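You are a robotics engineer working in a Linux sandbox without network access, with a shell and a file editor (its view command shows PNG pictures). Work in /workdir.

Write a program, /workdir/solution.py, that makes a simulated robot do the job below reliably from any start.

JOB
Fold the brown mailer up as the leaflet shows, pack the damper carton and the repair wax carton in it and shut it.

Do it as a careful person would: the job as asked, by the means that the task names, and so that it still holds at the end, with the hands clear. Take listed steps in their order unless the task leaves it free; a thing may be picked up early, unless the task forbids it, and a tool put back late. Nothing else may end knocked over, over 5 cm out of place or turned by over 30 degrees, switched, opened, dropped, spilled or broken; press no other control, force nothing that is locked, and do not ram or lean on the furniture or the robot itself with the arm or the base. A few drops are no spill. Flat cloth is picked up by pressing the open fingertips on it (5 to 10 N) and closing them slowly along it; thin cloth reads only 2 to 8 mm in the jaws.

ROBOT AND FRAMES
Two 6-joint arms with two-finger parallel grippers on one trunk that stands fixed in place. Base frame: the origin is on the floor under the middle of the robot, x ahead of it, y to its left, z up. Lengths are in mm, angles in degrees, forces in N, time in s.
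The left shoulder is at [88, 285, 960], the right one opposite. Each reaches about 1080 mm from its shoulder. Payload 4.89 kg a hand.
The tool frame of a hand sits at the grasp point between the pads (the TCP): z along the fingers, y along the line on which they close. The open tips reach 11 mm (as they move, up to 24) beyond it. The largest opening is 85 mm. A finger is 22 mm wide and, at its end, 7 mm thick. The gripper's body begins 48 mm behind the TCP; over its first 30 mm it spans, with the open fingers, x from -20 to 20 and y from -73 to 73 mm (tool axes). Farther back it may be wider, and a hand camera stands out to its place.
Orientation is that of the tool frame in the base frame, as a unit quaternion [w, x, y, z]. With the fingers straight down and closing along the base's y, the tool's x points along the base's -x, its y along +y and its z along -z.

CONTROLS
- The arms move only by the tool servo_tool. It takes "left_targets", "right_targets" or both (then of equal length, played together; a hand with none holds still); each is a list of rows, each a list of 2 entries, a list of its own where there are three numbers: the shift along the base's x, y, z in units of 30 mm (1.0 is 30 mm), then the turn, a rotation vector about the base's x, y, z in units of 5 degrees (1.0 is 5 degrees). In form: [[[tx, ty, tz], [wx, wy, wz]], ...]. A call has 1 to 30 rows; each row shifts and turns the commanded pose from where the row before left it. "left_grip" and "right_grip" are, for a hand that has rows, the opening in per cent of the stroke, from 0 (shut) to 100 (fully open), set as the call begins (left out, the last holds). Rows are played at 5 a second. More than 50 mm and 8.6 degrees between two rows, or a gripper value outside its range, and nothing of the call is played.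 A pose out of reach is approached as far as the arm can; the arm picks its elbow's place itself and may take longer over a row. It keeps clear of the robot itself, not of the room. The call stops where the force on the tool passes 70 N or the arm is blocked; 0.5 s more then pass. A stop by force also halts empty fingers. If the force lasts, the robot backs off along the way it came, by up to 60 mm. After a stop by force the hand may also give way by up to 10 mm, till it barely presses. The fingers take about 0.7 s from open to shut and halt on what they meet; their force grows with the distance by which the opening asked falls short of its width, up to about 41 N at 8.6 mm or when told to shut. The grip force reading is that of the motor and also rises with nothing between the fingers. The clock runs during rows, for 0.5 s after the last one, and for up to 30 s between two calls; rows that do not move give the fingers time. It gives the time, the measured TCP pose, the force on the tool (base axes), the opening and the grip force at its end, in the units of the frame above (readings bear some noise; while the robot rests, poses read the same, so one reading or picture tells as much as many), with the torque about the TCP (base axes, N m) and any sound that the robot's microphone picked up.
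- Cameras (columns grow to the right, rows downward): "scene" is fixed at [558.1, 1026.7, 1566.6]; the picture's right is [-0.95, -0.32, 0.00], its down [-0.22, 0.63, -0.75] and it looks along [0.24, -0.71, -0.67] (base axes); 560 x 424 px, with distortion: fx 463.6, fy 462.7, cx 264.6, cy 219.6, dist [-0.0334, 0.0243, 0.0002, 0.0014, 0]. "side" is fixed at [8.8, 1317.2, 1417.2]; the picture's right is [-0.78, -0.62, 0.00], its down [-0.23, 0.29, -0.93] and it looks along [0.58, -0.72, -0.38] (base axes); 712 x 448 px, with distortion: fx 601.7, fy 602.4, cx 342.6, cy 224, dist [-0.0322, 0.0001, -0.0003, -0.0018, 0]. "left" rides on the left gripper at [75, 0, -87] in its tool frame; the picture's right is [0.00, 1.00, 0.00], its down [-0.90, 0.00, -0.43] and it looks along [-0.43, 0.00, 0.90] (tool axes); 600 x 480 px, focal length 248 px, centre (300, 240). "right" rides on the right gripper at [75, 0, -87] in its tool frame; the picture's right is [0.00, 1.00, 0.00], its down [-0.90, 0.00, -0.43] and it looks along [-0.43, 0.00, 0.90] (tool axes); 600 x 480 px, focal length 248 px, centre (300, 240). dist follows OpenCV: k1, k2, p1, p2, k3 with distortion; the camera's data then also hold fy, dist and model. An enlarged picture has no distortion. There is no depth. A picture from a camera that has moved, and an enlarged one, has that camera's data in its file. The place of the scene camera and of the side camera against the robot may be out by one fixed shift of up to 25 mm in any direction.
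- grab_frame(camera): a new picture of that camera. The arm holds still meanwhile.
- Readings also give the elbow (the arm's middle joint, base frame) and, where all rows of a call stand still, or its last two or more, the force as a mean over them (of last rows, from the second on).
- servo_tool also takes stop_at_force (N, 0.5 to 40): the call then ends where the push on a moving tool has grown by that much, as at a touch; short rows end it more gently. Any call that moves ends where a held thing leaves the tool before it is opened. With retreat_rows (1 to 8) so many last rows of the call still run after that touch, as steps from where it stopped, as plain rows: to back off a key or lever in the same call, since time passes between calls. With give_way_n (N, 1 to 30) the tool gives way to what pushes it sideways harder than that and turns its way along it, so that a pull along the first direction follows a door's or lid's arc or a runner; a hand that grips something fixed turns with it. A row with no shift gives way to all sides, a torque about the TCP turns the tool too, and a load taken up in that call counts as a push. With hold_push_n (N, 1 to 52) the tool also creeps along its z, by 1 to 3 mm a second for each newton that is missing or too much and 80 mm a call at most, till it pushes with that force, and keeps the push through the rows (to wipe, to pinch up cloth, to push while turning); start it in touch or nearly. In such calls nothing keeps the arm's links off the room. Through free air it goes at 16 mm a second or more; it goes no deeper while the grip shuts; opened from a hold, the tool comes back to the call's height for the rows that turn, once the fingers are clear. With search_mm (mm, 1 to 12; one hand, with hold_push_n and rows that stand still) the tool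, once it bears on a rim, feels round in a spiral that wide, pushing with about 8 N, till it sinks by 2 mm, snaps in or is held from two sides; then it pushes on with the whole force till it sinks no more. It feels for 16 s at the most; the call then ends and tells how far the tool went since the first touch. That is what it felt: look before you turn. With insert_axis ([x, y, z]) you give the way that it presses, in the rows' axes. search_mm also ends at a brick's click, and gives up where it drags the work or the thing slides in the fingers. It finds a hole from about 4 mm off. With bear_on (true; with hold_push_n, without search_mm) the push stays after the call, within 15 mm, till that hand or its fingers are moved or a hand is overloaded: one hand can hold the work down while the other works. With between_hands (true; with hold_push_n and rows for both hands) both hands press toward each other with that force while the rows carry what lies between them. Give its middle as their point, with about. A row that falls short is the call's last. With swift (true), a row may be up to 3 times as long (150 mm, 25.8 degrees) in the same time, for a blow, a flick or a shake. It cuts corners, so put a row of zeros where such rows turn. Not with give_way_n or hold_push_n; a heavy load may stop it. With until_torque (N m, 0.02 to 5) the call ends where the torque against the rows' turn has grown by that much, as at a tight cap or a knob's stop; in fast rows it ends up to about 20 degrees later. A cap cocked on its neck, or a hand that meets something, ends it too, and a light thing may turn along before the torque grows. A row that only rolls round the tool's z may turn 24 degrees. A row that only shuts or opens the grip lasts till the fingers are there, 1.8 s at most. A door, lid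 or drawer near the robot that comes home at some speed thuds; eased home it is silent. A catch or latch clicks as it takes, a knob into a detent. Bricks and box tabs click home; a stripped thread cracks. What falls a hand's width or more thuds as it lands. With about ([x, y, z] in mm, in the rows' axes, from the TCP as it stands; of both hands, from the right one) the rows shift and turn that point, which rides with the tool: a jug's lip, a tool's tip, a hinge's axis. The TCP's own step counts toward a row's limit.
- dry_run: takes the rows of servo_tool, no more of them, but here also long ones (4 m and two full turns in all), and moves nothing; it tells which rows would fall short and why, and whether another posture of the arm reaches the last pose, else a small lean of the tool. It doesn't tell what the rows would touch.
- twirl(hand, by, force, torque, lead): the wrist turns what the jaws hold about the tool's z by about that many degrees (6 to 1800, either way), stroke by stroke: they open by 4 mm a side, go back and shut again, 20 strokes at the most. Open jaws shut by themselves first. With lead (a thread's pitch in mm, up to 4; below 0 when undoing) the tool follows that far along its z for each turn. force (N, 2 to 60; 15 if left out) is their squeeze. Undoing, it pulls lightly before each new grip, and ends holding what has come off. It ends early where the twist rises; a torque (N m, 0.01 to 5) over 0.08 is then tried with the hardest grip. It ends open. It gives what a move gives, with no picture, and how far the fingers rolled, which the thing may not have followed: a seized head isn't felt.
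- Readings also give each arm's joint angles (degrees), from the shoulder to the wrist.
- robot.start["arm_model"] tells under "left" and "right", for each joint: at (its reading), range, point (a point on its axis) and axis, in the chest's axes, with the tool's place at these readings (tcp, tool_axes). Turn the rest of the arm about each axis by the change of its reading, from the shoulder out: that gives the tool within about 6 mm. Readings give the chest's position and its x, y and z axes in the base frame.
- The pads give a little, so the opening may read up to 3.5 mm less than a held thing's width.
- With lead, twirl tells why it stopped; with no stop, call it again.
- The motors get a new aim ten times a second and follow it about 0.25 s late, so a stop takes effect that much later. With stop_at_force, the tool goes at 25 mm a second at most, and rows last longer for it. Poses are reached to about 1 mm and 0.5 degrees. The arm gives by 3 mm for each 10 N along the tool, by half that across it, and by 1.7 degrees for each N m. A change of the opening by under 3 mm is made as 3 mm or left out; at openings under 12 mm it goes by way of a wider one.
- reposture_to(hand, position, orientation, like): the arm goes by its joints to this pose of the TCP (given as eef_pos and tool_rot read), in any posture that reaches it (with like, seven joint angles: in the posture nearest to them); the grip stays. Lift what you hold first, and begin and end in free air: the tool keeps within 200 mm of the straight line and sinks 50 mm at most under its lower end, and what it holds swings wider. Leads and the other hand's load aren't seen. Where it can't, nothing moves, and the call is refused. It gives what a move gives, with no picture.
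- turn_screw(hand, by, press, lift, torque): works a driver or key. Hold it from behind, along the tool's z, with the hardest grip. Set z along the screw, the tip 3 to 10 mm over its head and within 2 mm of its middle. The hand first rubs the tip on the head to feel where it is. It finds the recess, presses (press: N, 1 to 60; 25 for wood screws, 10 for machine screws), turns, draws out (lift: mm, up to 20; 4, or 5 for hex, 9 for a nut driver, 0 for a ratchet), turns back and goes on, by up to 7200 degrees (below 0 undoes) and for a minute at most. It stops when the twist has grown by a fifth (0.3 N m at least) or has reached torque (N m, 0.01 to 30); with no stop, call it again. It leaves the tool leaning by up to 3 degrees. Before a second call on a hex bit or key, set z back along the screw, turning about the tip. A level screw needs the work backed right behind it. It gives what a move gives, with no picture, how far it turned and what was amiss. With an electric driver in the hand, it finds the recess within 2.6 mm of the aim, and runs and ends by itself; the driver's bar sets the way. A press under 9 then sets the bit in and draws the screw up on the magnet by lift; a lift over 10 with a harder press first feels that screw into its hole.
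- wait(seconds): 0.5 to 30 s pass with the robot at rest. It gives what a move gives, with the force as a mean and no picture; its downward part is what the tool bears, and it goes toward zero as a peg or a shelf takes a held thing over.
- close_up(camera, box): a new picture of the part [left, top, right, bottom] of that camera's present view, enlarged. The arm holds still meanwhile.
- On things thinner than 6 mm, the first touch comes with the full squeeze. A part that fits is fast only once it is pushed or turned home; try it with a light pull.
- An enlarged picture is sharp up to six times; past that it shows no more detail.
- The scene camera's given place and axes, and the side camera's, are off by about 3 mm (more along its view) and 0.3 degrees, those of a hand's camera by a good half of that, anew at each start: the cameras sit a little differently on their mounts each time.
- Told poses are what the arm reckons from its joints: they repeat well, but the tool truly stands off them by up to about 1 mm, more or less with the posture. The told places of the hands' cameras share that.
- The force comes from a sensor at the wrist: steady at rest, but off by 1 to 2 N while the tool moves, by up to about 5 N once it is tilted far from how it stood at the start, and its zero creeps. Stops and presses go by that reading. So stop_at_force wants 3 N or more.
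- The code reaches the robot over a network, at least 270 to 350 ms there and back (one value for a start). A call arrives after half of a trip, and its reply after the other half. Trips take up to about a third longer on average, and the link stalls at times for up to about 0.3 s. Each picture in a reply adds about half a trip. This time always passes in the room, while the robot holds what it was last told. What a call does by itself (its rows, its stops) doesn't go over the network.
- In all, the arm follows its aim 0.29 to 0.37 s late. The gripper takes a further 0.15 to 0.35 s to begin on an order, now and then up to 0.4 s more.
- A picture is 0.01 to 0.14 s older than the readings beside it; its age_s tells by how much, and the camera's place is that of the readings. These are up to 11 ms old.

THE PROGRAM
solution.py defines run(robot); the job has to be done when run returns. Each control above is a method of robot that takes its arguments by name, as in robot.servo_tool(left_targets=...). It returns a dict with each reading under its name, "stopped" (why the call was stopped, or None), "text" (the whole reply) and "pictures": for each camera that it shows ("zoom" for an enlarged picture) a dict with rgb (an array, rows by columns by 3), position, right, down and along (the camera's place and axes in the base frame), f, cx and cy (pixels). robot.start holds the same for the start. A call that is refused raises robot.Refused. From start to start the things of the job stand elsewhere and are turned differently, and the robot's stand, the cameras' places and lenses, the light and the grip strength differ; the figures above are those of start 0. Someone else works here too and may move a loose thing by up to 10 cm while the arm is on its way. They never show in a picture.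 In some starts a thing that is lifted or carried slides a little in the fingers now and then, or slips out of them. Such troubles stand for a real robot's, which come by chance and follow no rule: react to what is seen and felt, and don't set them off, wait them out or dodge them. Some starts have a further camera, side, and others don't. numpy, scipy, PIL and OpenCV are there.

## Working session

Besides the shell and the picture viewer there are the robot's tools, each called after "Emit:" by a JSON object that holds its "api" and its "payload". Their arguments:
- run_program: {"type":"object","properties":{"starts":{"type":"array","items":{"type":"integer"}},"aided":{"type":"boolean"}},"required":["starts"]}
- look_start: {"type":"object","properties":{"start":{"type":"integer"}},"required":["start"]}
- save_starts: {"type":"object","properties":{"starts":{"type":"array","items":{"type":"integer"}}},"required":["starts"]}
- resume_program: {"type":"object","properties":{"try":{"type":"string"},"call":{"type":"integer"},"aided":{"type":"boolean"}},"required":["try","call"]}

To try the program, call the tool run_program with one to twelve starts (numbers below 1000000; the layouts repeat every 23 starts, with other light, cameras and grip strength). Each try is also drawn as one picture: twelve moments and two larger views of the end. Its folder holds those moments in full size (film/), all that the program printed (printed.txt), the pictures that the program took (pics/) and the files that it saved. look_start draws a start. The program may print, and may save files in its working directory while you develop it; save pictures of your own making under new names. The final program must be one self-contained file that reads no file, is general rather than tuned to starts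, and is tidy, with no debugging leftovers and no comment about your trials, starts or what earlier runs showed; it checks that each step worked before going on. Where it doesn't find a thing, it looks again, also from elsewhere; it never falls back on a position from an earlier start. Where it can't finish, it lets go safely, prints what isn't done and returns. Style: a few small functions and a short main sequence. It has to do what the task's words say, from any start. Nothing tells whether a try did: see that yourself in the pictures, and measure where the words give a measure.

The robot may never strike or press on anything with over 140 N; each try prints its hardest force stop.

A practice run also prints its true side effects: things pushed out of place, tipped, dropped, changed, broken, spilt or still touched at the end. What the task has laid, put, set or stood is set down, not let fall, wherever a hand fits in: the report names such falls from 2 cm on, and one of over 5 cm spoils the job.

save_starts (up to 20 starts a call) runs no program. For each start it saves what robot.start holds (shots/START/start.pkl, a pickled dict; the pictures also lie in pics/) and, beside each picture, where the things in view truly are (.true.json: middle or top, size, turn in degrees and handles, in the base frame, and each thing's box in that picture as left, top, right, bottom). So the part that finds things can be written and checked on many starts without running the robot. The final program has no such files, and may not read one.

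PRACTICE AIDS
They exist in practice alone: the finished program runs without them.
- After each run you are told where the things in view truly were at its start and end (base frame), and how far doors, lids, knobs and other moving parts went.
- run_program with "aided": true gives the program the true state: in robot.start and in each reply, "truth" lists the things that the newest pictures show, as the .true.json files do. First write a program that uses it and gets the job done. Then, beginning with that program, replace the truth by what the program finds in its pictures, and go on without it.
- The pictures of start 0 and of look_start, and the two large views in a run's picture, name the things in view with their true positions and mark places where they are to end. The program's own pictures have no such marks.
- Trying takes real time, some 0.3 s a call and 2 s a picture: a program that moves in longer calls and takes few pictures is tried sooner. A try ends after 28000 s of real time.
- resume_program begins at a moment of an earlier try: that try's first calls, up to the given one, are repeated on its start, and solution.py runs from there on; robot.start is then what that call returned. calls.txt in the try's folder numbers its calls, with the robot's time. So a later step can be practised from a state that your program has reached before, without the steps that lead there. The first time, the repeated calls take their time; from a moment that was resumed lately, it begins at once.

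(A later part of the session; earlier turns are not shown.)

```bash
cd /workdir && sed -n 800,1152p main.py
```

```text
    """The holding hand tips the mailer, so that a finger gets under the side wall and bends it up."""
    p, R = level = a.local(a.aim[-h])
    pivot, tip, under = vec(-h * 94, 0, 0), turn("y", -h * 14), tilted(h, 55, 0)
    a.move({h: [(vec(h * 170, -105, 100), under), (vec(h * 150, -85, 12), under)]}, {h: 0})
    a.move({-h: (pivot + tip.apply(p - pivot), tip * R)}, angle=2)
    a.move({h: (vec(h * 150, -46, 12), under)}, step=15, stop_at_force=5)
    a.move({-h: level}, angle=1.5, stop_at_force=10)
    a.move({h: side_arc(h, 36, 85) + side_arc(h, 85, 85) * 8 + side_arc(h, 85, 30)}, step=12)
    a.move({h: [(vec(h * 160, -90, 20), under), (vec(h * 170, -105, 100), under)]})


def astride(h, u, z, roll, fork=26):
    """The jaws over a side wall, with the outer fingertip at u, z and the wrist rolled outward."""
    return opened(vec(h * u, -5, z) - turn("y", h * roll).apply([h * fork / 2, 0, 0]), tilted(h, 12, roll), fork)


def stand_side(a, h):
    """Stand the straight side wall up, and push its upper half over with the inner finger."""
    R = side_arc(h, 30, 30)[0][1]
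    a.move({h: [(vec(h * 170, -105, 100), R), (vec(h * 160, -90, 16), R)]}, {h: 0})
    top = [touching(vec(h * 96, v, 106), vec(h, 0, 0), tilted(h, pitch, 30)) for v, pitch in ((-30, 45), (-5, 12))]
    a.move({h: side_arc(h, 30, 90) + top}, step=12)
    over = [astride(h, u, z, 30) for u, z in ((108.5, 92), (102.5, 81), (100.5, 67), (96, 53))]
    a.move({h: top[-1:] + over}, {h: 26}, step=8)


def stand_curled_side(a, h):
    """Stand a side wall up again that has sprung back with its upper half bent over."""
    def pose(t, r, gap=3):
        roll = np.interp(t, [40, 90], [62, 30])
        return astride(h, 93 + r * cosd(t) + gap * sind(t), r * sind(t) - gap * cosd(t), roll)
    angle = min(a.mailer["outer", h], 90)
    p, R = pose(angle, 85, 12)
    a.move({h: [(p + [h * 30, 0, 90], R), (p, R)]}, {h: 26})
    a.move({h: [pose(angle, 62, 9)] + [pose(t, 54) for t in steps(angle, 90)]}, step=8)


def tuck_side(a, h):
    """Roll the inner wall down between the jaws and pinch it, low down, up to the outer one."""
    a.move({h: [astride(h, 95.4, 46, 20), astride(h, 95.5, 34, 8), astride(h, 95.5, 24, 0)]}, step=8)
    for _ in range(4):
        a.move({h: [astride(h, 95.5, z, 0, 30) for z in (24, 24, 13)]}, {h: 30}, step=4)
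        for width, fork in ((22, 22), (15, 15), (0, 11)):
            a.move({h: [astride(h, 95.3, 13, 0, fork)] * 6}, {h: width}, step=4)
        if a.width(h) > 12:
            a.move({h: [astride(h, 95.3, 13, roll, 16) for roll in (7, 7, 7, 0)]}, angle=2.5)
        if a.width(h) < 12:
            return
    raise Snag("the inner wall doesn't come up to the outer one")


def press_side(a, h):
    """Press on the side wall's top, so that the tabs click into their slots."""
    R = attitude(10, -90)
    a.stay(h, 3, 30)
    a.move({h: a.shifted(h, 0, 0, 71)})
    a.move({h: [(vec(h * 88, 0, 80), R)] * 5}, {h: 0})
    a.move({h: [(vec(h * 88, 0, 62), R)] * 2}, step=3)
    a.move({h: [a.shifted(h, 0, 0, 20), a.shifted(h, h * 40, -30, 80)]})


# ---------------------------------------------------------------- The cartons

def carton_grip(width, z, lean=0, v=0, back=0):
    """The jaws across a carton that lies along u; the wrist leans toward u, and toward v by back."""
    return opened(vec(0, v, z), turn("x", -back) * attitude(lean, 0, 0), width)


def approach(a, carton):
    """How the hand is turned and leant for a carton: within reach, and away from the mailer if it can be."""
    def cost(way):
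        yaw, lean = way
        wrist = vec(cosd(yaw), sind(yaw), 0) * 266 * sind(lean)
        return max(a.from_shoulder(RIGHT, wrist) - 875, 0) + lean + 12 * sind(yaw) + 4 * cosd(yaw)
    a.set_frame(carton["x"], carton["y"], 0)
    return min([(carton["yaw"] + flip, lean) for flip in (0, 180) for lean in range(16, 41, 4)], key=cost)


def pick(a, carton, lean):
    """Take a carton lightly by its long sides and lift it. Gives how far it hangs under the fingertips, or None."""
    _, width, height = carton["size"]
    a.set_frame(*where(carton))
    a.move({RIGHT: [carton_grip(width, z, lean) for z in (240, 58)]}, {RIGHT: width + 24})
    seen = confirm(a.view(RIGHT), carton, 0.5)
    a.set_frame(*where(seen))
    foot = max(seen["foot"] + 2, 0)
    top, low = foot + height, foot + 3 + 11 * sind(lean)
    a.move({RIGHT: [carton_grip(width, z, lean) for z in (top + 8, low)]}, stop_at_force=5)
    if a.at(RIGHT)[2] < top - 6:
        a.stay(RIGHT, 4, width - 3)
    if not width - 2 < a.width(RIGHT) < width + 8:
        a.move({RIGHT: [a.shifted(RIGHT, 0, 0, z) for z in (0, 0, 0, 100)]}, {RIGHT: width + 24})
        return None
    a.holding.add(RIGHT)
    hang = low - foot + 55 * sind(lean)
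    a.move({RIGHT: carton_grip(width, 40 + hang, lean)}, step=15)
    return hang


def drag(a, start, end):
    """Press lightly on a carton's top with the shut fingertips and draw it along."""
    first, last = [attitude(np.interp(p[1], [-35, 25], [0, 15]), -90) for p in (start, end)]
    a.move({RIGHT: [(vec(*start, z), first) for z in (170, 75)]}, {RIGHT: 0})
    if a.move({RIGHT: (vec(*start, 14), first)}, stop_at_force=3):
        a.stay(RIGHT, 3, hold_push_n=6, insert_axis=-UP)
        a.move({RIGHT: (vec(*end, a.at(RIGHT)[2]), last)}, step=3, hold_push_n=6, insert_axis=-UP)
    a.move({RIGHT: [a.shifted(RIGHT, 0, 0, 15), a.shifted(RIGHT, 0, -10, 120)]}, step=25)


def make_room(a, carton):
    """Draw a carton to the nearest bare piece of table that leaves room for the fingers."""
    view = a.views([RIGHT], where(carton), OVERHEAD, distance=380)[0]
    confirm(view, carton, 0.3)
    view.kind["table"] += 2 * cv2.dilate(view.cover(carton_solids(carton)), np.ones((9, 9)))
    taken = view.plan("table") < 0.5

    def cost(shift):
        x, y, _ = a.origin + a.axes.apply([*shift, 0])
        needed = {**carton, "x": x, "y": y, "size": np.add(carton["size"], (20, 90, 0))}
        return (footprint(carton_solids(needed)) * taken).sum() + np.linalg.norm(shift)
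    shifts = [r * vec(cosd(t), sind(t)) for r in range(25, 130, 15) for t in range(0, 360, 20)]
    drag(a, (0, 0), min(shifts, key=cost))


def put_in(a, carton, v, back):
    """Lower a carton into the mailer, a little aslant so that its low end reaches the floor, and let it settle."""
    carton["yaw"], lean = approach(a, carton)
    width, hang = carton["size"][1], pick(a, carton, lean)
    if hang is None:
        return make_room(a, carton)
    a.set_frame(*where(a.mailer))
    p, R = carton_grip(width, 24, min(lean - 16, 16), v, back)
    a.move({RIGHT: (vec(235, v - 10, 40 + hang), R)}, step=30)
    look(a)
    within_reach(a)
    if a.width(RIGHT) < width - 2 or not a.holding:
        raise Snag("the carton is no longer held")
    a.move({RIGHT: [(vec(u, v - 10, 76 + hang), R) for u in (170, 0)] + [(p + [0, -2, 30], R)]}, step=25)
    a.move({RIGHT: (p, R)}, stop_at_force=6)
    if a.at(RIGHT)[2] > 50:
        raise Snag("the carton doesn't go in")
    a.holding.clear()
    a.stay(RIGHT, 3, width + 5)
    a.move({RIGHT: [(p + UP * 40, R), (p + [0, -15, 110], R)]}, step=20)


# ---------------------------------------------------------------- The lid

def twist_wing(a, h, swing):
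    """Pinch the wing and twist it forward, which breaks its crease in while the lid stays where it is."""
    def pose(t, out=0):
        spin = turn("z", -h * t)
        p = vec(h * 82, 0, 52 + out) + spin.apply([h * (26 + out), 0, 0])
        return on_lid(swing, (p, spin * attitude(45, 0, 0, h)))
    a.move({h: [pose(0, 80), pose(0, 40), pose(0)]}, {h: 45})
    a.move({h: [pose(0)] * 3}, {h: 0})
    a.move({h: [pose(t) for t in steps(0, 85)] + [pose(85)] * 8 + [pose(45)]}, angle=6)
    a.move({h: [pose(45)] * 2}, {h: 30})
    a.move({h: [pose(45, 45), pose(0, 70)]})


def fold_wing(a, h):
    """Sweep the wing on with the front finger, then squeeze it against the lid, which the other finger backs."""
    def pose(u, v, fork=50):
        return on_lid(swing, opened(vec(h * (u + 7.8), v + fork / 2, 44), attitude(45, 0, 0, h), fork))
    swing = lid_swing(a)
    twist_wing(a, h, swing)
    p, R = pose(190, 35)
    a.move({h: [(p + UP * 50, R), (p, R), pose(112, 35)]}, {h: 50})
    arc = (112, 10), (110, -10), (100, -25), (86, -33), (70, -34), (56, -30)
    a.move({h: [pose(u, v) for u, v in arc]}, step=8)
    a.move({h: [pose(48, -22, 26)] * 2}, {h: 26}, step=4)
    a.move({h: [pose(46, -14, 17)] * 20}, {h: 17}, step=4)
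    a.move({h: [pose(60, -38), pose(150, -38)]}, {h: 50}, step=10)


def fold_flap(a):
    """Pinch the tuck flap from above and twist it over, with the lid bent back."""
    pinch_flap(a)
    twist = [flap_pose(np.interp(t, [50, 125], [lid_swing(a), -42]), t) for t in steps(0, 125)]
    a.move({LEFT: twist + twist[-1:] * 40 + [flap_pose(-25, 98), flap_pose(-12, 72)]}, angle=5)
    a.move({LEFT: [flap_pose(-12, 72)] * 2}, {LEFT: 30})
    a.move({LEFT: [flap_pose(-12, 72, 90), (vec(-60, -30, 260), attitude(20, -90, 0, LEFT))]})


def fork_pose(swing, below, lean, fork=34, gap=0):
    """The rear fingertip on the lid's outside, so far below the flap's crease; the wrist leans back from the lid."""
    rear, back = vec(-12, CARD / 2 + gap, LID - below), turn("x", -lean)
    return on_lid(swing, opened(rear + back.apply([0, -fork / 2, 0]), back * attitude(0, 0, 0, LEFT), fork))


def shut_lid(a):
    """Take the lid and its flap in the open jaws, swing them down till the flap is in, and press the lid home."""
    swing = lid_swing(a)
    a.move({LEFT: [fork_pose(swing, -70, 5, 44, 8), fork_pose(swing, -25, 5, 44, 8)]}, {LEFT: 44})
    a.move({LEFT: fork_pose(swing, 22, 5, 44, 6)}, step=5)
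    a.move({LEFT: [fork_pose(swing + 5, 26, 12)] * 2}, {LEFT: 34}, step=4)
    a.move({LEFT: [fork_pose(t, 32, np.interp(t, [0, 25], [15, 30])) for t in steps(swing + 8, 55, 6)]}, step=9)
    a.move({LEFT: [fork_pose(t, 32, 31) for t in (60, 65, 70)]}, step=5)
    a.move({LEFT: [fork_pose(74, 24, 50), fork_pose(78, 18, 70)]}, step=5)
    a.move({LEFT: fork_pose(84, 18, 76)}, step=5)
    a.move({LEFT: fork_pose(93, 18, 84)}, step=4, stop_at_force=12)
    a.move({LEFT: [a.shifted(LEFT, 0, 0, 60), a.shifted(LEFT, -100, 0, 130)]})


# ---------------------------------------------------------------- The job

def ensure(a, what, done, act, *args, worked=()):
    """Do a step and look at what came of it, till it is as it should be."""
    for _ in range(4):
        if done():
            return
        try:
            act(a, *args)
        except Snag as snag:
            print(f"A snag, trying to {what}: {snag}")
            back_off(a)
        look(a, worked)
    if not done():
        raise Unfinished(f"could not {what}")


def bent(a, least):
    """A test that these creases stand at the angles given with them, or more."""
    return lambda: all(a.mailer.get(name, 0) >= angle for name, angle in least.items())


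def in_place(a, *leeway):
    """A test that the mailer is within so much x, y and yaw of its working place."""
    return lambda: all(np.abs(where(a.mailer) - a.place) < leeway)


def start_back_wall(a):
    ensure(a, "slide the blank to the table's edge", in_place(a, 6, 15, 4), slide_blank)
    lift_back_wall(a)


def raise_back_wall(a):
    ensure(a, "bend the back wall up", bent(a, {"back": 17}), start_back_wall, worked={"back": 30, "lid": 0})
    fold_back_wall(a)


def raise_front_wall(a):
    ensure(a, "bring the mailer back to the table's edge", in_place(a, 22, 60, 14), tow)
    fold_front_wall(a)


def fold_ears(a, h):
    take_hold(a, -h)
    fold_ear(a, h, 1)
    fold_ear(a, h, -1)
    let_go(a, -h)


def raise_side(a, h):
    take_hold(a, -h)
    if h == LEFT:
        right_back_wall(a, h)
    lift_side(a, h)
    let_go(a, -h)


def lock_side(a, h):
    outer = "outer", h
    ensure(a, f"bend the {NAME[h]} wall up", bent(a, {outer: 28}), raise_side, h, worked={outer: 40})
    take_hold(a, -h)
    curled = a.mailer.get(("top", h), 0) + a.mailer.get(("inner", h), 0) > 50
    (stand_curled_side if curled else stand_side)(a, h)
    tuck_side(a, h)
    press_side(a, h)
    let_go(a, -h)


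def within_reach(a):
    ensure(a, "bring the mailer within reach", in_place(a, 12, 15, 7), move_box)


def pack(a, name, v, back, rest):
    """Put a carton in at v, and draw it to v = rest unless it lies about there, clear of the wings and the flap."""
    spot = vec(a.edge + 180, -170)
    for _ in range(14):
        within_reach(a)
        carton = spot_carton(look(a), name, *where(a.mailer)[:2], 60) or find_carton(a, name, spot)
        a.set_frame(*where(a.mailer))
        corners = a.axes.inv().apply(carton_solids(carton)[0] - a.origin)
        low, middle, high = corners.min(0)[:2], corners.mean(0)[:2], corners.max(0)
        if all(low > (-77, max(rest - 36, -49))) and all(high < (77, 65, 55)):
            return
        try:
            if all(np.abs(middle) < (100, 62)):
                steady(a, LEFT)
                drag(a, middle, (0, rest))
                withdraw(a, LEFT)
            else:
                spot = where(carton)[:2]
                put_in(a, carton, v, back)
        except Snag as snag:
            print(f"A snag, trying to pack the {name}: {snag}")
            spot = a.measured(RIGHT)[0][:2]
            back_off(a)
    raise Unfinished(f"could not pack the {name}")


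def steadied(a, h, act, *args):
    """Work on the lid while this hand holds the mailer down."""
    ensure(a, "bring the mailer back", in_place(a, 30, 30, 15), move_box)
    steady(a, h)
    act(a, *args)
    withdraw(a, h)


def fold_up(a):
    survey(a)
    choose_place(a, -EDGE_V, 200, zone=(-215, -80, 230, 290))
    ensure(a, "fold the back wall", bent(a, {"back": 86}), raise_back_wall,
           worked={"back": 96, "lid": -12, "flap": 0, **{("back ear", h): -42 for h in NAME}})
    ensure(a, "fold the front wall", bent(a, {"front": 72}), raise_front_wall,
           worked={"front": 86, **{("front ear", h): -18 for h in NAME}})
    choose_place(a, 85, 180, zone=(140, 235, 60, 130))
    for h in (RIGHT, LEFT):
        ears = ("back ear", h), ("front ear", h)
        ensure(a, f"fold the {NAME[h]} ears", bent(a, dict.fromkeys(ears, 55)), fold_ears, h,
               worked=dict.fromkeys(ears, 83))
    for h in (LEFT, RIGHT):
        a.clicks, rolled = 0, bent(a, {("outer", h): 83, ("inner", h): 70})
        ensure(a, f"lock the {NAME[h]} wall", lambda: a.clicks >= 2 and rolled(), lock_side, h,
               worked={("outer", h): 90, ("top", h): 81, ("inner", h): 98})


def fill_up(a):
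    choose_place(a, 85, 180, zone=(96, 200, -57, 130), farthest=815 - a.edge)
    pack(a, "damper carton", v=1, back=-3, rest=36)
    pack(a, "repair wax carton", v=-16.5, back=0, rest=-13)


def shut(a):
    for h in (RIGHT, LEFT):
        wing = "wing", h
        ensure(a, f"fold the {NAME[h]} wing", bent(a, {wing: 70}), steadied, -h, fold_wing, h, worked={wing: 90})
    ensure(a, "fold the tuck flap", bent(a, {"flap": 58}), steadied, RIGHT, fold_flap, worked={"flap": 72})
    ensure(a, "shut the lid", bent(a, {"lid": 79}), steadied, RIGHT, shut_lid, worked={"lid": 91, "flap": 88})


def run(robot):
    a = Worker(robot)
    to_do = {"fold the mailer up": fold_up, "pack the cartons": fill_up, "shut the mailer": shut}
    try:
        for name, stage in list(to_do.items()):
            stage(a)
            del to_do[name]
    except (Unfinished, Snag, robot.Refused) as why:
        back_off(a)
        print(f"Stopped: {why}. Not done: {', '.join(to_do)}.")
```

Emit:
{"api": "run_program", "payload": {"starts": [115,116,117,118,119,120,121,122]}}

```text
start 115: the program ran to its end; ended at 833 s after 342 calls; force stops 0; side effects: none; picture: runs/060_start115/film.png
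truly, at the start (base frame, mm): brown mailer middle [696.0, 297.0, 741.0], turned -98.0 degrees; damper carton middle [871.0, -158.0, 761.0], turned 136.0 degrees; brown mailer inside top [700.0, 296.0, 743.0], turned -98.0 degrees; repair wax carton middle [816.0, -216.0, 760.0], turned 136.0 degrees; brown mailer left front ear middle [627.0, 423.0, 741.0], turned to -0.0 degrees (shut 90.0, open 0.0); brown mailer front wall middle [610.0, 310.0, 741.0], turned to 0.0 degrees (shut 90.0, open 0.0); brown mailer left outer wall middle [714.0, 421.0, 741.0], turned to -0.0 degrees (shut 90.0, open 0.0); brown mailer left wall top middle [720.0, 455.0, 741.0], turned to 0.0 degrees (shut 90.0, open 0.0); brown mailer left inner wall middle [724.0, 489.0, 741.0], turned to 0.0 degrees (shut 90.0, open 0.0); brown mailer right front ear middle [594.0, 196.0, 741.0], turned to -0.0 degrees (shut 90.0, open 0.0); brown mailer left back ear middle [799.0, 398.0, 741.0], turned to 0.0 degrees (shut 90.0, open 0.0); brown mailer back wall middle [784.0, 284.0, 741.0], turned to -0.0 degrees (shut 90.0, open 0.0); brown mailer right outer wall middle [678.0, 173.0, 741.0], turned to -0.0 degrees (shut 90.0, open 0.0); brown mailer right wall top middle [673.0, 139.0, 741.0], turned to 0.0 degrees (shut 90.0, open 0.0); spares board middle [849.0, -181.0, 746.0], turned 136.0 degrees; brown mailer right back ear middle [766.0, 171.0, 741.0], turned to 0.0 degrees (shut 90.0, open 0.0)
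truly, at the end (base frame, mm): brown mailer middle [662.0, 179.0, 741.0], turned -89.0 degrees; damper carton middle [691.0, 178.0, 752.0], turned -91.0 degrees; brown mailer inside top [666.0, 179.0, 743.0], turned -89.0 degrees; repair wax carton middle [643.0, 178.0, 751.0], turned 91.0 degrees; brown mailer left wall top middle [661.0, 269.0, 805.0], turned to 82.1 degrees (shut 90.0, open 0.0); brown mailer right wall top middle [663.0, 89.0, 805.0], turned to 80.7 degrees (shut 90.0, open 0.0); brown mailer left lid wing middle [661.0, 260.0, 779.0], turned to 91.6 degrees (shut 90.0, open 0.0); brown mailer right lid wing middle [663.0, 97.0, 779.0], turned to 90.4 degrees (shut 90.0, open 0.0); brown mailer left outer wall middle [661.0, 273.0, 773.0], turned to 89.6 degrees (shut 90.0, open 0.0); brown mailer right outer wall middle [663.0, 86.0, 773.0], turned to 89.6 degrees (shut 90.0, open 0.0); brown mailer left inner wall middle [661.0, 266.0, 774.0], turned to 97.2 degrees (shut 90.0, open 0.0); brown mailer right front ear middle [631.0, 89.0, 772.0], turned to 89.5 degrees (shut 90.0, open 0.0); brown mailer left front ear middle [629.0, 269.0, 772.0], turned to 89.5 degrees (shut 90.0, open 0.0); brown mailer right inner wall middle [663.0, 93.0, 775.0], turned to 98.5 degrees (shut 90.0, open 0.0); brown mailer left back ear middle [691.0, 270.0, 771.0], turned to 89.5 degrees (shut 90.0, open 0.0); brown mailer right back ear middle [693.0, 89.0, 771.0], turned to 89.5 degrees (shut 90.0, open 0.0)
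truly, parts that move: brown mailer left front ear turns from 90 (shut) to 0 (open) degrees: -0 at the start, -44.7 to 116.6 on the way, 89.5 at the end; brown mailer front wall turns from 90 (shut) to 0 (open) degrees: 0 at the start, -11 to 151.3 on the way, 89.2 at the end; brown mailer left outer wall turns from 90 (shut) to 0 (open) degrees: -0 at the start, -0 to 90.3 on the way, 89.6 at the end; brown mailer left wall top turns from 90 (shut) to 0 (open) degrees: 0 at the start, 0 to 99 on the way, 82.1 at the end; brown mailer left inner wall turns from 90 (shut) to 0 (open) degrees: 0 at the start, 0 to 109.4 on the way, 97.2 at the end; brown mailer right front ear turns from 90 (shut) to 0 (open) degrees: -0 at the start, -44.7 to 115.6 on the way, 89.5 at the end; brown mailer left back ear turns from 90 (shut) to 0 (open) degrees: 0 at the start, -76.2 to 121.8 on the way, 89.5 at the end; brown mailer back wall turns from 90 (shut) to 0 (open) degrees: -0 at the start, -0.4 to 161.2 on the way, 91.2 at the end

start 116: the program ran to its end; ended at 879 s after 390 calls; force stops 0; side effects: none; picture: runs/060_start116/film.png
truly, at the start (base frame, mm): brown mailer middle [758.0, 210.0, 741.0], turned -114.0 degrees; damper carton middle [665.0, -166.0, 761.0], turned -60.0 degrees; brown mailer inside top [762.0, 208.0, 743.0], turned -114.0 degrees; repair wax carton middle [734.0, -126.0, 760.0], turned -60.0 degrees; brown mailer right front ear middle [632.0, 140.0, 741.0], turned to -0.0 degrees (shut 90.0, open 0.0); brown mailer front wall middle [678.0, 246.0, 741.0], turned to 0.0 degrees (shut 90.0, open 0.0); brown mailer right outer wall middle [707.0, 96.0, 741.0], turned to -0.0 degrees (shut 90.0, open 0.0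); spares board middle [693.0, -150.0, 746.0], turned -60.0 degrees; brown mailer right wall top middle [693.0, 64.0, 741.0], turned to 0.0 degrees (shut 90.0, open 0.0); brown mailer left front ear middle [726.0, 350.0, 741.0], turned to -0.0 degrees (shut 90.0, open 0.0); brown mailer right inner wall middle [679.0, 33.0, 741.0], turned to 0.0 degrees (shut 90.0, open 0.0); brown mailer left outer wall middle [809.0, 324.0, 741.0], turned to -0.0 degrees (shut 90.0, open 0.0); brown mailer right back ear middle [791.0, 70.0, 741.0], turned to 0.0 degrees (shut 90.0, open 0.0); brown mailer back wall middle [839.0, 174.0, 741.0], turned to -0.0 degrees (shut 90.0, open 0.0)
truly, at the end (base frame, mm): brown mailer middle [664.0, 182.0, 741.0], turned -90.0 degrees; damper carton middle [693.0, 184.0, 752.0], turned -89.0 degrees; brown mailer inside top [668.0, 182.0, 743.0], turned -90.0 degrees; repair wax carton middle [646.0, 179.0, 751.0], turned -89.0 degrees; brown mailer left wall top middle [663.0, 272.0, 805.0], turned to 81.4 degrees (shut 90.0, open 0.0); brown mailer right wall top middle [664.0, 91.0, 805.0], turned to 81.0 degrees (shut 90.0, open 0.0); brown mailer left lid wing middle [664.0, 263.0, 780.0], turned to 91.8 degrees (shut 90.0, open 0.0); brown mailer left outer wall middle [663.0, 275.0, 773.0], turned to 89.6 degrees (shut 90.0, open 0.0); brown mailer right lid wing middle [665.0, 100.0, 779.0], turned to 90.8 degrees (shut 90.0, open 0.0); brown mailer right outer wall middle [664.0, 88.0, 773.0], turned to 89.6 degrees (shut 90.0, open 0.0); brown mailer left inner wall middle [663.0, 268.0, 775.0], turned to 97.9 degrees (shut 90.0, open 0.0); brown mailer left front ear middle [631.0, 271.0, 772.0], turned to 89.5 degrees (shut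 90.0, open 0.0); brown mailer right inner wall middle [664.0, 95.0, 775.0], turned to 98.3 degrees (shut 90.0, open 0.0); brown mailer right front ear middle [632.0, 91.0, 772.0], turned to 89.5 degrees (shut 90.0, open 0.0); brown mailer left back ear middle [694.0, 272.0, 771.0], turned to 89.5 degrees (shut 90.0, open 0.0); brown mailer right back ear middle [695.0, 92.0, 771.0], turned to 89.5 degrees (shut 90.0, open 0.0)
truly, parts that move: brown mailer right front ear turns from 90 (shut) to 0 (open) degrees: -0 at the start, -42.7 to 116.1 on the way, 89.5 at the end; brown mailer front wall turns from 90 (shut) to 0 (open) degrees: 0 at the start, -12.2 to 150.9 on the way, 89.3 at the end; brown mailer right outer wall turns from 90 (shut) to 0 (open) degrees: -0 at the start, -0 to 90.2 on the way, 89.6 at the end; brown mailer right wall top turns from 90 (shut) to 0 (open) degrees: 0 at the start, 0 to 99 on the way, 81 at the end; brown mailer left front ear turns from 90 (shut) to 0 (open) degrees: -0 at the start, -42.7 to 114.7 on the way, 89.5 at the end; brown mailer right inner wall turns from 90 (shut) to 0 (open) degrees: 0 at the start, 0 to 108.6 on the way, 98.3 at the end; brown mailer left outer wall turns from 90 (shut) to 0 (open) degrees: -0 at the start, -0 to 90.3 on the way, 89.6 at the end; brown mailer right back ear turns from 90 (shut) to 0 (open) degrees: 0 at the start, -78.9 to 120.4 on the way, 89.5 at the end
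A snag, trying to pack the damper carton: the carton no longer lies where it did

start 117: the program ran to its end; ended at 813 s after 348 calls; force stops 0; side effects: none; picture: runs/060_start117/film.png
truly, at the start (base frame, mm): brown mailer middle [752.0, 47.0, 741.0], turned -77.0 degrees; damper carton middle [800.0, -305.0, 761.0], turned 87.0 degrees; brown mailer inside top [756.0, 48.0, 743.0], turned -77.0 degrees; repair wax carton middle [720.0, -300.0, 760.0], turned 87.0 degrees; brown mailer left front ear middle [641.0, 139.0, 741.0], turned to -0.0 degrees (shut 90.0, open 0.0); brown mailer front wall middle [667.0, 26.0, 741.0], turned to 0.0 degrees (shut 90.0, open 0.0); spares board middle [768.0, -303.0, 746.0], turned 87.0 degrees; brown mailer left outer wall middle [723.0, 168.0, 741.0], turned to -0.0 degrees (shut 90.0, open 0.0); brown mailer left wall top middle [715.0, 202.0, 741.0], turned to 0.0 degrees (shut 90.0, open 0.0); brown mailer left inner wall middle [708.0, 236.0, 741.0], turned to 0.0 degrees (shut 90.0, open 0.0); brown mailer right front ear middle [694.0, -85.0, 741.0], turned to -0.0 degrees (shut 90.0, open 0.0); brown mailer right inner wall middle [797.0, -142.0, 741.0], turned to 0.0 degrees (shut 90.0, open 0.0); brown mailer left back ear middle [810.0, 178.0, 741.0], turned to 0.0 degrees (shut 90.0, open 0.0); brown mailer right wall top middle [789.0, -109.0, 741.0], turned to 0.0 degrees (shut 90.0, open 0.0); brown mailer right outer wall middle [781.0, -75.0, 741.0], turned to -0.0 degrees (shut 90.0, open 0.0); brown mailer back wall middle [838.0, 67.0, 741.0], turned to -0.0 degrees (shut 90.0, open 0.0)
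truly, at the end (base frame, mm): brown mailer middle [712.0, 179.0, 741.0], turned -90.0 degrees; damper carton middle [741.0, 178.0, 752.0], turned 88.0 degrees; brown mailer inside top [716.0, 179.0, 743.0], turned -90.0 degrees; repair wax carton middle [693.0, 177.0, 751.0], turned 89.0 degrees; brown mailer left wall top middle [712.0, 269.0, 805.0], turned to 81.0 degrees (shut 90.0, open 0.0); brown mailer right wall top middle [711.0, 89.0, 805.0], turned to 80.8 degrees (shut 90.0, open 0.0); brown mailer left lid wing middle [713.0, 261.0, 780.0], turned to 90.9 degrees (shut 90.0, open 0.0); brown mailer right lid wing middle [712.0, 97.0, 780.0], turned to 91.0 degrees (shut 90.0, open 0.0); brown mailer left outer wall middle [712.0, 272.0, 773.0], turned to 89.6 degrees (shut 90.0, open 0.0); brown mailer right outer wall middle [711.0, 85.0, 773.0], turned to 89.6 degrees (shut 90.0, open 0.0); brown mailer left inner wall middle [712.0, 265.0, 775.0], turned to 98.2 degrees (shut 90.0, open 0.0); brown mailer left front ear middle [680.0, 269.0, 772.0], turned to 89.5 degrees (shut 90.0, open 0.0); brown mailer right inner wall middle [711.0, 92.0, 775.0], turned to 98.4 degrees (shut 90.0, open 0.0); brown mailer right front ear middle [680.0, 89.0, 772.0], turned to 89.5 degrees (shut 90.0, open 0.0); brown mailer left back ear middle [743.0, 269.0, 771.0], turned to 89.5 degrees (shut 90.0, open 0.0); brown mailer right back ear middle [742.0, 89.0, 771.0], turned to 89.5 degrees (shut 90.0, open 0.0)
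truly, parts that move: brown mailer left front ear turns from 90 (shut) to 0 (open) degrees: -0 at the start, -35.5 to 115.8 on the way, 89.5 at the end; brown mailer front wall turns from 90 (shut) to 0 (open) degrees: 0 at the start, -10.3 to 148.9 on the way, 89.3 at the end; brown mailer left outer wall turns from 90 (shut) to 0 (open) degrees: -0 at the start, -0 to 90.3 on the way, 89.6 at the end; brown mailer left wall top turns from 90 (shut) to 0 (open) degrees: 0 at the start, 0 to 99 on the way, 81 at the end; brown mailer left inner wall turns from 90 (shut) to 0 (open) degrees: 0 at the start, 0 to 109.5 on the way, 98.2 at the end; brown mailer right front ear turns from 90 (shut) to 0 (open) degrees: -0 at the start, -35.5 to 116.8 on the way, 89.5 at the end; brown mailer right inner wall turns from 90 (shut) to 0 (open) degrees: 0 at the start, 0 to 106.9 on the way, 98.4 at the end; brown mailer left back ear turns from 90 (shut) to 0 (open) degrees: 0 at the start, -76.5 to 119.4 on the way, 89.5 at the end

start 118: the program ran to its end; ended at 914 s after 385 calls; force stops 0; side effects: damper carton was let fall 2 cm into its place; picture: runs/060_start118/film.png
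truly, at the start (base frame, mm): brown mailer middle [700.0, 196.0, 741.0], turned -80.0 degrees; damper carton middle [794.0, -120.0, 761.0], turned -151.0 degrees; brown mailer inside top [703.0, 196.0, 743.0], turned -80.0 degrees; repair wax carton middle [833.0, -190.0, 760.0], turned -151.0 degrees; brown mailer left wall top middle [671.0, 353.0, 741.0], turned to 0.0 degrees (shut 90.0, open 0.0); brown mailer left inner wall middle [665.0, 387.0, 741.0], turned to 0.0 degrees (shut 90.0, open 0.0); brown mailer left outer wall middle [677.0, 319.0, 741.0], turned to -0.0 degrees (shut 90.0, open 0.0); brown mailer left back ear middle [764.0, 324.0, 741.0], turned to 0.0 degrees (shut 90.0, open 0.0); brown mailer left front ear middle [594.0, 293.0, 741.0], turned to -0.0 degrees (shut 90.0, open 0.0); brown mailer left lid wing middle [853.0, 330.0, 741.0], turned to 0.0 degrees (shut 90.0, open 0.0); brown mailer back wall middle [786.0, 211.0, 741.0], turned to -0.0 degrees (shut 90.0, open 0.0); brown mailer front wall middle [613.0, 180.0, 741.0], turned to 0.0 degrees (shut 90.0, open 0.0); brown mailer lid middle [871.0, 227.0, 741.0], turned to -0.0 degrees (shut 90.0, open 0.0); spares board middle [810.0, -148.0, 746.0], turned -151.0 degrees; brown mailer right inner wall middle [734.0, 5.0, 741.0], turned to 0.0 degrees (shut 90.0, open 0.0); brown mailer right front ear middle [635.0, 67.0, 741.0], turned to -0.0 degrees (shut 90.0, open 0.0)
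truly, at the end (base frame, mm): brown mailer middle [665.0, 182.0, 741.0], turned -90.0 degrees; damper carton middle [694.0, 178.0, 752.0], turned -92.0 degrees; brown mailer inside top [669.0, 182.0, 743.0], turned -90.0 degrees; repair wax carton middle [646.0, 179.0, 751.0], turned -89.0 degrees; brown mailer left wall top middle [664.0, 272.0, 805.0], turned to 81.1 degrees (shut 90.0, open 0.0); brown mailer right wall top middle [665.0, 91.0, 805.0], turned to 81.0 degrees (shut 90.0, open 0.0); brown mailer left lid wing middle [665.0, 263.0, 779.0], turned to 91.2 degrees (shut 90.0, open 0.0); brown mailer left outer wall middle [664.0, 275.0, 773.0], turned to 89.6 degrees (shut 90.0, open 0.0); brown mailer right lid wing middle [666.0, 100.0, 779.0], turned to 92.1 degrees (shut 90.0, open 0.0); brown mailer right outer wall middle [665.0, 88.0, 773.0], turned to 89.6 degrees (shut 90.0, open 0.0); brown mailer left inner wall middle [664.0, 268.0, 775.0], turned to 98.2 degrees (shut 90.0, open 0.0); brown mailer left front ear middle [633.0, 272.0, 772.0], turned to 89.5 degrees (shut 90.0, open 0.0); brown mailer right inner wall middle [665.0, 95.0, 775.0], turned to 98.3 degrees (shut 90.0, open 0.0); brown mailer right front ear middle [633.0, 91.0, 772.0], turned to 89.5 degrees (shut 90.0, open 0.0); brown mailer left back ear middle [695.0, 272.0, 771.0], turned to 89.5 degrees (shut 90.0, open 0.0); brown mailer right back ear middle [696.0, 92.0, 771.0], turned to 89.5 degrees (shut 90.0, open 0.0)
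truly, parts that move: brown mailer left wall top turns from 90 (shut) to 0 (open) degrees: 0 at the start, 0 to 99.1 on the way, 81.1 at the end; brown mailer left inner wall turns from 90 (shut) to 0 (open) degrees: 0 at the start, 0 to 109.7 on the way, 98.2 at the end; brown mailer left outer wall turns from 90 (shut) to 0 (open) degrees: -0 at the start, -0 to 90.2 on the way, 89.6 at the end; brown mailer left back ear turns from 90 (shut) to 0 (open) degrees: 0 at the start, -76.3 to 121.5 on the way, 89.5 at the end; brown mailer left front ear turns from 90 (shut) to 0 (open) degrees: -0 at the start, -32.2 to 116.6 on the way, 89.5 at the end; brown mailer left lid wing turns from 90 (shut) to 0 (open) degrees: 0 at the start, 0 to 158 on the way, 91.2 at the end; brown mailer back wall turns from 90 (shut) to 0 (open) degrees: -0 at the start, -0.5 to 161.3 on the way, 91.1 at the end; brown mailer front wall turns from 90 (shut) to 0 (open) degrees: 0 at the start, -12.3 to 148.3 on the way, 89.3 at the end
A snag, trying to pack the damper carton: the carton no longer lies where it did

start 119: the program ran to its end; ended at 880 s after 359 calls; force stops 0; side effects: none; picture: runs/060_start119/film.png
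truly, at the start (base frame, mm): brown mailer middle [678.0, 264.0, 741.0], turned -86.0 degrees; damper carton middle [870.0, -144.0, 761.0], turned 158.0 degrees; brown mailer inside top [682.0, 264.0, 743.0], turned -86.0 degrees; repair wax carton middle [840.0, -218.0, 760.0], turned 158.0 degrees; brown mailer left wall top middle [667.0, 424.0, 741.0], turned to 0.0 degrees (shut 90.0, open 0.0); brown mailer left inner wall middle [665.0, 458.0, 741.0], turned to 0.0 degrees (shut 90.0, open 0.0); brown mailer left outer wall middle [669.0, 389.0, 741.0], turned to -0.0 degrees (shut 90.0, open 0.0); brown mailer left front ear middle [584.0, 373.0, 741.0], turned to -0.0 degrees (shut 90.0, open 0.0); brown mailer left back ear middle [757.0, 385.0, 741.0], turned to 0.0 degrees (shut 90.0, open 0.0); brown mailer left lid wing middle [845.0, 381.0, 741.0], turned to 0.0 degrees (shut 90.0, open 0.0); brown mailer front wall middle [590.0, 258.0, 741.0], turned to -0.0 degrees (shut 90.0, open 0.0); brown mailer back wall middle [766.0, 270.0, 741.0], turned to -0.0 degrees (shut 90.0, open 0.0); brown mailer lid middle [852.0, 276.0, 741.0], turned to -0.0 degrees (shut 90.0, open 0.0); brown mailer right outer wall middle [686.0, 139.0, 741.0], turned to -0.0 degrees (shut 90.0, open 0.0); brown mailer right front ear middle [599.0, 143.0, 741.0], turned to -0.0 degrees (shut 90.0, open 0.0); brown mailer right back ear middle [772.0, 155.0, 741.0], turned to 0.0 degrees (shut 90.0, open 0.0)
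truly, at the end (base frame, mm): brown mailer middle [661.0, 179.0, 741.0], turned -90.0 degrees; damper carton middle [691.0, 180.0, 752.0], turned -91.0 degrees; brown mailer inside top [665.0, 179.0, 743.0], turned -90.0 degrees; repair wax carton middle [644.0, 174.0, 751.0], turned 91.0 degrees; brown mailer right wall top middle [662.0, 89.0, 805.0], turned to 81.0 degrees (shut 90.0, open 0.0); brown mailer left wall top middle [661.0, 269.0, 805.0], turned to 80.8 degrees (shut 90.0, open 0.0); brown mailer right lid wing middle [662.0, 98.0, 779.0], turned to 92.2 degrees (shut 90.0, open 0.0); brown mailer right outer wall middle [662.0, 86.0, 773.0], turned to 89.6 degrees (shut 90.0, open 0.0); brown mailer left lid wing middle [662.0, 261.0, 779.0], turned to 90.6 degrees (shut 90.0, open 0.0); brown mailer right inner wall middle [662.0, 93.0, 775.0], turned to 98.3 degrees (shut 90.0, open 0.0); brown mailer left outer wall middle [661.0, 273.0, 773.0], turned to 89.6 degrees (shut 90.0, open 0.0); brown mailer right front ear middle [630.0, 89.0, 772.0], turned to 89.5 degrees (shut 90.0, open 0.0); brown mailer left inner wall middle [661.0, 266.0, 775.0], turned to 98.5 degrees (shut 90.0, open 0.0); brown mailer left front ear middle [629.0, 269.0, 772.0], turned to 89.5 degrees (shut 90.0, open 0.0); brown mailer right back ear middle [693.0, 89.0, 771.0], turned to 89.5 degrees (shut 90.0, open 0.0); brown mailer left back ear middle [692.0, 269.0, 771.0], turned to 89.5 degrees (shut 90.0, open 0.0)
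truly, parts that move: brown mailer left wall top turns from 90 (shut) to 0 (open) degrees: 0 at the start, 0 to 98.8 on the way, 80.8 at the end; brown mailer left inner wall turns from 90 (shut) to 0 (open) degrees: 0 at the start, 0 to 109.4 on the way, 98.5 at the end; brown mailer left outer wall turns from 90 (shut) to 0 (open) degrees: -0 at the start, -0 to 90.4 on the way, 89.6 at the end; brown mailer left front ear turns from 90 (shut) to 0 (open) degrees: -0 at the start, -41.4 to 114.7 on the way, 89.5 at the end; brown mailer left back ear turns from 90 (shut) to 0 (open) degrees: 0 at the start, -73.9 to 118.1 on the way, 89.5 at the end; brown mailer left lid wing turns from 90 (shut) to 0 (open) degrees: 0 at the start, -1.2 to 156.8 on the way, 90.6 at the end; brown mailer front wall turns from 90 (shut) to 0 (open) degrees: -0 at the start, -10.9 to 150.5 on the way, 89.3 at the end; brown mailer back wall turns from 90 (shut) to 0 (open) degrees: -0 at the start, -0.5 to 160.8 on the way, 91.1 at the end
A snag, trying to pack the damper carton: stopped in row 6 (right hand): the held thing left the tool; the commanded pose is now the measured one

start 120: the program ran to its end; ended at 814 s after 347 calls; force stops 0; side effects: none; picture: runs/060_start120/film.png
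truly, at the start (base frame, mm): brown mailer middle [726.0, 61.0, 741.0], turned -61.0 degrees; damper carton middle [783.0, -276.0, 761.0], turned 121.0 degrees; brown mailer inside top [729.0, 63.0, 743.0], turned -61.0 degrees; repair wax carton middle [714.0, -317.0, 760.0], turned 121.0 degrees; brown mailer left wall top middle [649.0, 201.0, 741.0], turned to 0.0 degrees (shut 90.0, open 0.0); brown mailer left inner wall middle [633.0, 231.0, 741.0], turned to 0.0 degrees (shut 90.0, open 0.0); brown mailer left outer wall middle [666.0, 170.0, 741.0], turned to -0.0 degrees (shut 90.0, open 0.0); brown mailer left front ear middle [595.0, 120.0, 741.0], turned to -0.0 degrees (shut 90.0, open 0.0); brown mailer left back ear middle [747.0, 203.0, 741.0], turned to 0.0 degrees (shut 90.0, open 0.0); spares board middle [755.0, -292.0, 746.0], turned 121.0 degrees; brown mailer front wall middle [649.0, 19.0, 741.0], turned to 0.0 degrees (shut 90.0, open 0.0); brown mailer left lid wing middle [829.0, 237.0, 741.0], turned to 0.0 degrees (shut 90.0, open 0.0); brown mailer back wall middle [803.0, 103.0, 741.0], turned to -0.0 degrees (shut 90.0, open 0.0); brown mailer lid middle [879.0, 144.0, 741.0], turned to -0.0 degrees (shut 90.0, open 0.0); brown mailer right front ear middle [705.0, -82.0, 741.0], turned to -0.0 degrees (shut 90.0, open 0.0); brown mailer right outer wall middle [786.0, -49.0, 741.0], turned to -0.0 degrees (shut 90.0, open 0.0)
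truly, at the end (base frame, mm): brown mailer middle [664.0, 180.0, 741.0], turned -89.0 degrees; damper carton middle [693.0, 181.0, 752.0], turned 89.0 degrees; brown mailer inside top [668.0, 180.0, 743.0], turned -89.0 degrees; repair wax carton middle [646.0, 180.0, 751.0], turned 90.0 degrees; brown mailer left wall top middle [663.0, 270.0, 805.0], turned to 81.4 degrees (shut 90.0, open 0.0); brown mailer right wall top middle [665.0, 90.0, 805.0], turned to 82.5 degrees (shut 90.0, open 0.0); brown mailer left lid wing middle [664.0, 261.0, 779.0], turned to 92.3 degrees (shut 90.0, open 0.0); brown mailer left outer wall middle [663.0, 274.0, 773.0], turned to 89.6 degrees (shut 90.0, open 0.0); brown mailer right lid wing middle [666.0, 98.0, 779.0], turned to 89.1 degrees (shut 90.0, open 0.0); brown mailer right outer wall middle [665.0, 87.0, 773.0], turned to 89.6 degrees (shut 90.0, open 0.0); brown mailer left inner wall middle [663.0, 266.0, 775.0], turned to 97.9 degrees (shut 90.0, open 0.0); brown mailer left front ear middle [631.0, 270.0, 772.0], turned to 89.5 degrees (shut 90.0, open 0.0); brown mailer right front ear middle [633.0, 90.0, 772.0], turned to 89.5 degrees (shut 90.0, open 0.0); brown mailer right inner wall middle [665.0, 94.0, 774.0], turned to 96.8 degrees (shut 90.0, open 0.0); brown mailer left back ear middle [694.0, 270.0, 771.0], turned to 89.5 degrees (shut 90.0, open 0.0); brown mailer right back ear middle [696.0, 90.0, 771.0], turned to 89.5 degrees (shut 90.0, open 0.0)
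truly, parts that move: brown mailer left wall top turns from 90 (shut) to 0 (open) degrees: 0 at the start, 0 to 99.1 on the way, 81.4 at the end; brown mailer left inner wall turns from 90 (shut) to 0 (open) degrees: 0 at the start, 0 to 109.2 on the way, 97.9 at the end; brown mailer left outer wall turns from 90 (shut) to 0 (open) degrees: -0 at the start, -0 to 90.2 on the way, 89.6 at the end; brown mailer left front ear turns from 90 (shut) to 0 (open) degrees: -0 at the start, -32.4 to 116.4 on the way, 89.5 at the end; brown mailer left back ear turns from 90 (shut) to 0 (open) degrees: 0 at the start, -74.7 to 121.6 on the way, 89.5 at the end; brown mailer front wall turns from 90 (shut) to 0 (open) degrees: 0 at the start, -10.7 to 148.3 on the way, 89.3 at the end; brown mailer left lid wing turns from 90 (shut) to 0 (open) degrees: 0 at the start, -0.1 to 158.8 on the way, 92.3 at the end; brown mailer back wall turns from 90 (shut) to 0 (open) degrees: -0 at the start, -0.7 to 161 on the way, 91.1 at the end

start 121: the program ran to its end; ended at 813 s after 350 calls; force stops 0; side effects: none; picture: runs/060_start121/film.png
truly, at the start (base frame, mm): brown mailer middle [757.0, 228.0, 741.0], turned -123.0 degrees; damper carton middle [752.0, -182.0, 761.0], turned 114.0 degrees; brown mailer inside top [760.0, 226.0, 743.0], turned -123.0 degrees; repair wax carton middle [679.0, -214.0, 760.0], turned 114.0 degrees; brown mailer front wall middle [684.0, 277.0, 741.0], turned to 0.0 degrees (shut 90.0, open 0.0); brown mailer right front ear middle [621.0, 180.0, 741.0], turned to -0.0 degrees (shut 90.0, open 0.0); spares board middle [723.0, -195.0, 746.0], turned 114.0 degrees; brown mailer left front ear middle [747.0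, 372.0, 741.0], turned to -0.0 degrees (shut 90.0, open 0.0); brown mailer right outer wall middle [688.0, 124.0, 741.0], turned to -0.0 degrees (shut 90.0, open 0.0); brown mailer right wall top middle [669.0, 95.0, 741.0], turned to 0.0 degrees (shut 90.0, open 0.0); brown mailer left outer wall middle [825.0, 333.0, 741.0], turned to -0.0 degrees (shut 90.0, open 0.0); brown mailer right inner wall middle [650.0, 66.0, 741.0], turned to 0.0 degrees (shut 90.0, open 0.0); brown mailer left wall top middle [845.0, 362.0, 741.0], turned to 0.0 degrees (shut 90.0, open 0.0); brown mailer back wall middle [831.0, 180.0, 741.0], turned to -0.0 degrees (shut 90.0, open 0.0); brown mailer right back ear middle [766.0, 85.0, 741.0], turned to 0.0 degrees (shut 90.0, open 0.0); brown mailer left inner wall middle [863.0, 391.0, 741.0], turned to 0.0 degrees (shut 90.0, open 0.0)
truly, at the end (base frame, mm): brown mailer middle [664.0, 180.0, 741.0], turned -89.0 degrees; damper carton middle [695.0, 181.0, 752.0], turned 91.0 degrees; brown mailer inside top [668.0, 180.0, 743.0], turned -89.0 degrees; repair wax carton middle [646.0, 178.0, 751.0], turned 91.0 degrees; brown mailer left wall top middle [664.0, 270.0, 805.0], turned to 81.4 degrees (shut 90.0, open 0.0); brown mailer right wall top middle [665.0, 89.0, 805.0], turned to 80.8 degrees (shut 90.0, open 0.0); brown mailer left lid wing middle [665.0, 261.0, 779.0], turned to 91.7 degrees (shut 90.0, open 0.0); brown mailer right lid wing middle [666.0, 98.0, 779.0], turned to 91.5 degrees (shut 90.0, open 0.0); brown mailer left outer wall middle [664.0, 273.0, 773.0], turned to 89.6 degrees (shut 90.0, open 0.0); brown mailer right outer wall middle [665.0, 86.0, 773.0], turned to 89.6 degrees (shut 90.0,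 open 0.0); brown mailer left inner wall middle [664.0, 266.0, 775.0], turned to 97.9 degrees (shut 90.0, open 0.0); brown mailer right inner wall middle [665.0, 93.0, 775.0], turned to 98.4 degrees (shut 90.0, open 0.0); brown mailer right front ear middle [634.0, 89.0, 772.0], turned to 89.5 degrees (shut 90.0, open 0.0); brown mailer left front ear middle [632.0, 269.0, 772.0], turned to 89.5 degrees (shut 90.0, open 0.0); brown mailer left back ear middle [695.0, 270.0, 771.0], turned to 89.5 degrees (shut 90.0, open 0.0); brown mailer right back ear middle [696.0, 90.0, 771.0], turned to 89.5 degrees (shut 90.0, open 0.0)
truly, parts that move: brown mailer front wall turns from 90 (shut) to 0 (open) degrees: 0 at the start, -11.7 to 148.4 on the way, 89.4 at the end; brown mailer right front ear turns from 90 (shut) to 0 (open) degrees: -0 at the start, -33 to 117.3 on the way, 89.5 at the end; brown mailer left front ear turns from 90 (shut) to 0 (open) degrees: -0 at the start, -33 to 112.7 on the way, 89.5 at the end; brown mailer right outer wall turns from 90 (shut) to 0 (open) degrees: -0 at the start, -0 to 90.4 on the way, 89.6 at the end; brown mailer right wall top turns from 90 (shut) to 0 (open) degrees: 0 at the start, 0 to 99.3 on the way, 80.8 at the end; brown mailer left outer wall turns from 90 (shut) to 0 (open) degrees: -0 at the start, -0 to 90.3 on the way, 89.6 at the end; brown mailer right inner wall turns from 90 (shut) to 0 (open) degrees: 0 at the start, 0 to 109.2 on the way, 98.4 at the end; brown mailer left wall top turns from 90 (shut) to 0 (open) degrees: 0 at the start, 0 to 98.8 on the way, 81.4 at the end

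start 122: the program ran to its end; ended at 840 s after 357 calls; force stops 0; side effects: none; picture: runs/060_start122/film.png
truly, at the start (base frame, mm): brown mailer middle [775.0, 204.0, 741.0], turned -126.0 degrees; damper carton middle [780.0, -50.0, 761.0], turned 143.0 degrees; brown mailer inside top [778.0, 202.0, 743.0], turned -126.0 degrees; repair wax carton middle [732.0, -114.0, 760.0], turned 143.0 degrees; spares board middle [761.0, -75.0, 746.0], turned 143.0 degrees; brown mailer front wall middle [704.0, 255.0, 741.0], turned to 0.0 degrees (shut 90.0, open 0.0); brown mailer right front ear middle [638.0, 161.0, 741.0], turned to -0.0 degrees (shut 90.0, open 0.0); brown mailer right lid wing middle [856.0, 16.0, 741.0], turned to 0.0 degrees (shut 90.0, open 0.0); brown mailer right inner wall middle [662.0, 46.0, 741.0], turned to 0.0 degrees (shut 90.0, open 0.0); brown mailer left front ear middle [772.0, 348.0, 741.0], turned to -0.0 degrees (shut 90.0, open 0.0); brown mailer right back ear middle [779.0, 60.0, 741.0], turned to 0.0 degrees (shut 90.0, open 0.0); brown mailer right wall top middle [682.0, 74.0, 741.0], turned to 0.0 degrees (shut 90.0, open 0.0)
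truly, at the end (base frame, mm): brown mailer middle [664.0, 237.0, 741.0], turned -90.0 degrees; damper carton middle [693.0, 237.0, 752.0], turned 88.0 degrees; brown mailer inside top [668.0, 237.0, 743.0], turned -90.0 degrees; repair wax carton middle [646.0, 235.0, 751.0], turned 89.0 degrees; brown mailer left wall top middle [664.0, 327.0, 805.0], turned to 84.6 degrees (shut 90.0, open 0.0); brown mailer right wall top middle [663.0, 146.0, 805.0], turned to 81.6 degrees (shut 90.0, open 0.0); brown mailer left lid wing middle [665.0, 318.0, 779.0], turned to 91.7 degrees (shut 90.0, open 0.0); brown mailer left outer wall middle [665.0, 330.0, 773.0], turned to 89.6 degrees (shut 90.0, open 0.0); brown mailer right lid wing middle [664.0, 155.0, 779.0], turned to 91.3 degrees (shut 90.0, open 0.0); brown mailer left front ear middle [633.0, 327.0, 772.0], turned to 89.5 degrees (shut 90.0, open 0.0); brown mailer right outer wall middle [663.0, 143.0, 773.0], turned to 89.6 degrees (shut 90.0, open 0.0); brown mailer left inner wall middle [664.0, 323.0, 774.0], turned to 94.7 degrees (shut 90.0, open 0.0); brown mailer right inner wall middle [663.0, 150.0, 775.0], turned to 97.7 degrees (shut 90.0, open 0.0); brown mailer right front ear middle [631.0, 147.0, 772.0], turned to 89.5 degrees (shut 90.0, open 0.0); brown mailer left back ear middle [695.0, 327.0, 771.0], turned to 89.5 degrees (shut 90.0, open 0.0); brown mailer right back ear middle [694.0, 146.0, 771.0], turned to 89.5 degrees (shut 90.0, open 0.0)
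truly, parts that move: brown mailer front wall turns from 90 (shut) to 0 (open) degrees: 0 at the start, -10.6 to 147.3 on the way, 89.4 at the end; brown mailer right front ear turns from 90 (shut) to 0 (open) degrees: -0 at the start, -28.4 to 114 on the way, 89.5 at the end; brown mailer right lid wing turns from 90 (shut) to 0 (open) degrees: 0 at the start, 0 to 158.9 on the way, 91.3 at the end; brown mailer right inner wall turns from 90 (shut) to 0 (open) degrees: 0 at the start, 0 to 109.3 on the way, 97.7 at the end; brown mailer left front ear turns from 90 (shut) to 0 (open) degrees: -0 at the start, -28.4 to 118 on the way, 89.5 at the end; brown mailer right back ear turns from 90 (shut) to 0 (open) degrees: 0 at the start, -78.9 to 121 on the way, 89.5 at the end; brown mailer right wall top turns from 90 (shut) to 0 (open) degrees: 0 at the start, 0 to 98.9 on the way, 81.6 at the end; brown mailer left outer wall turns from 90 (shut) to 0 (open) degrees: -0 at the start, -0 to 90.3 on the way, 89.6 at the end
```

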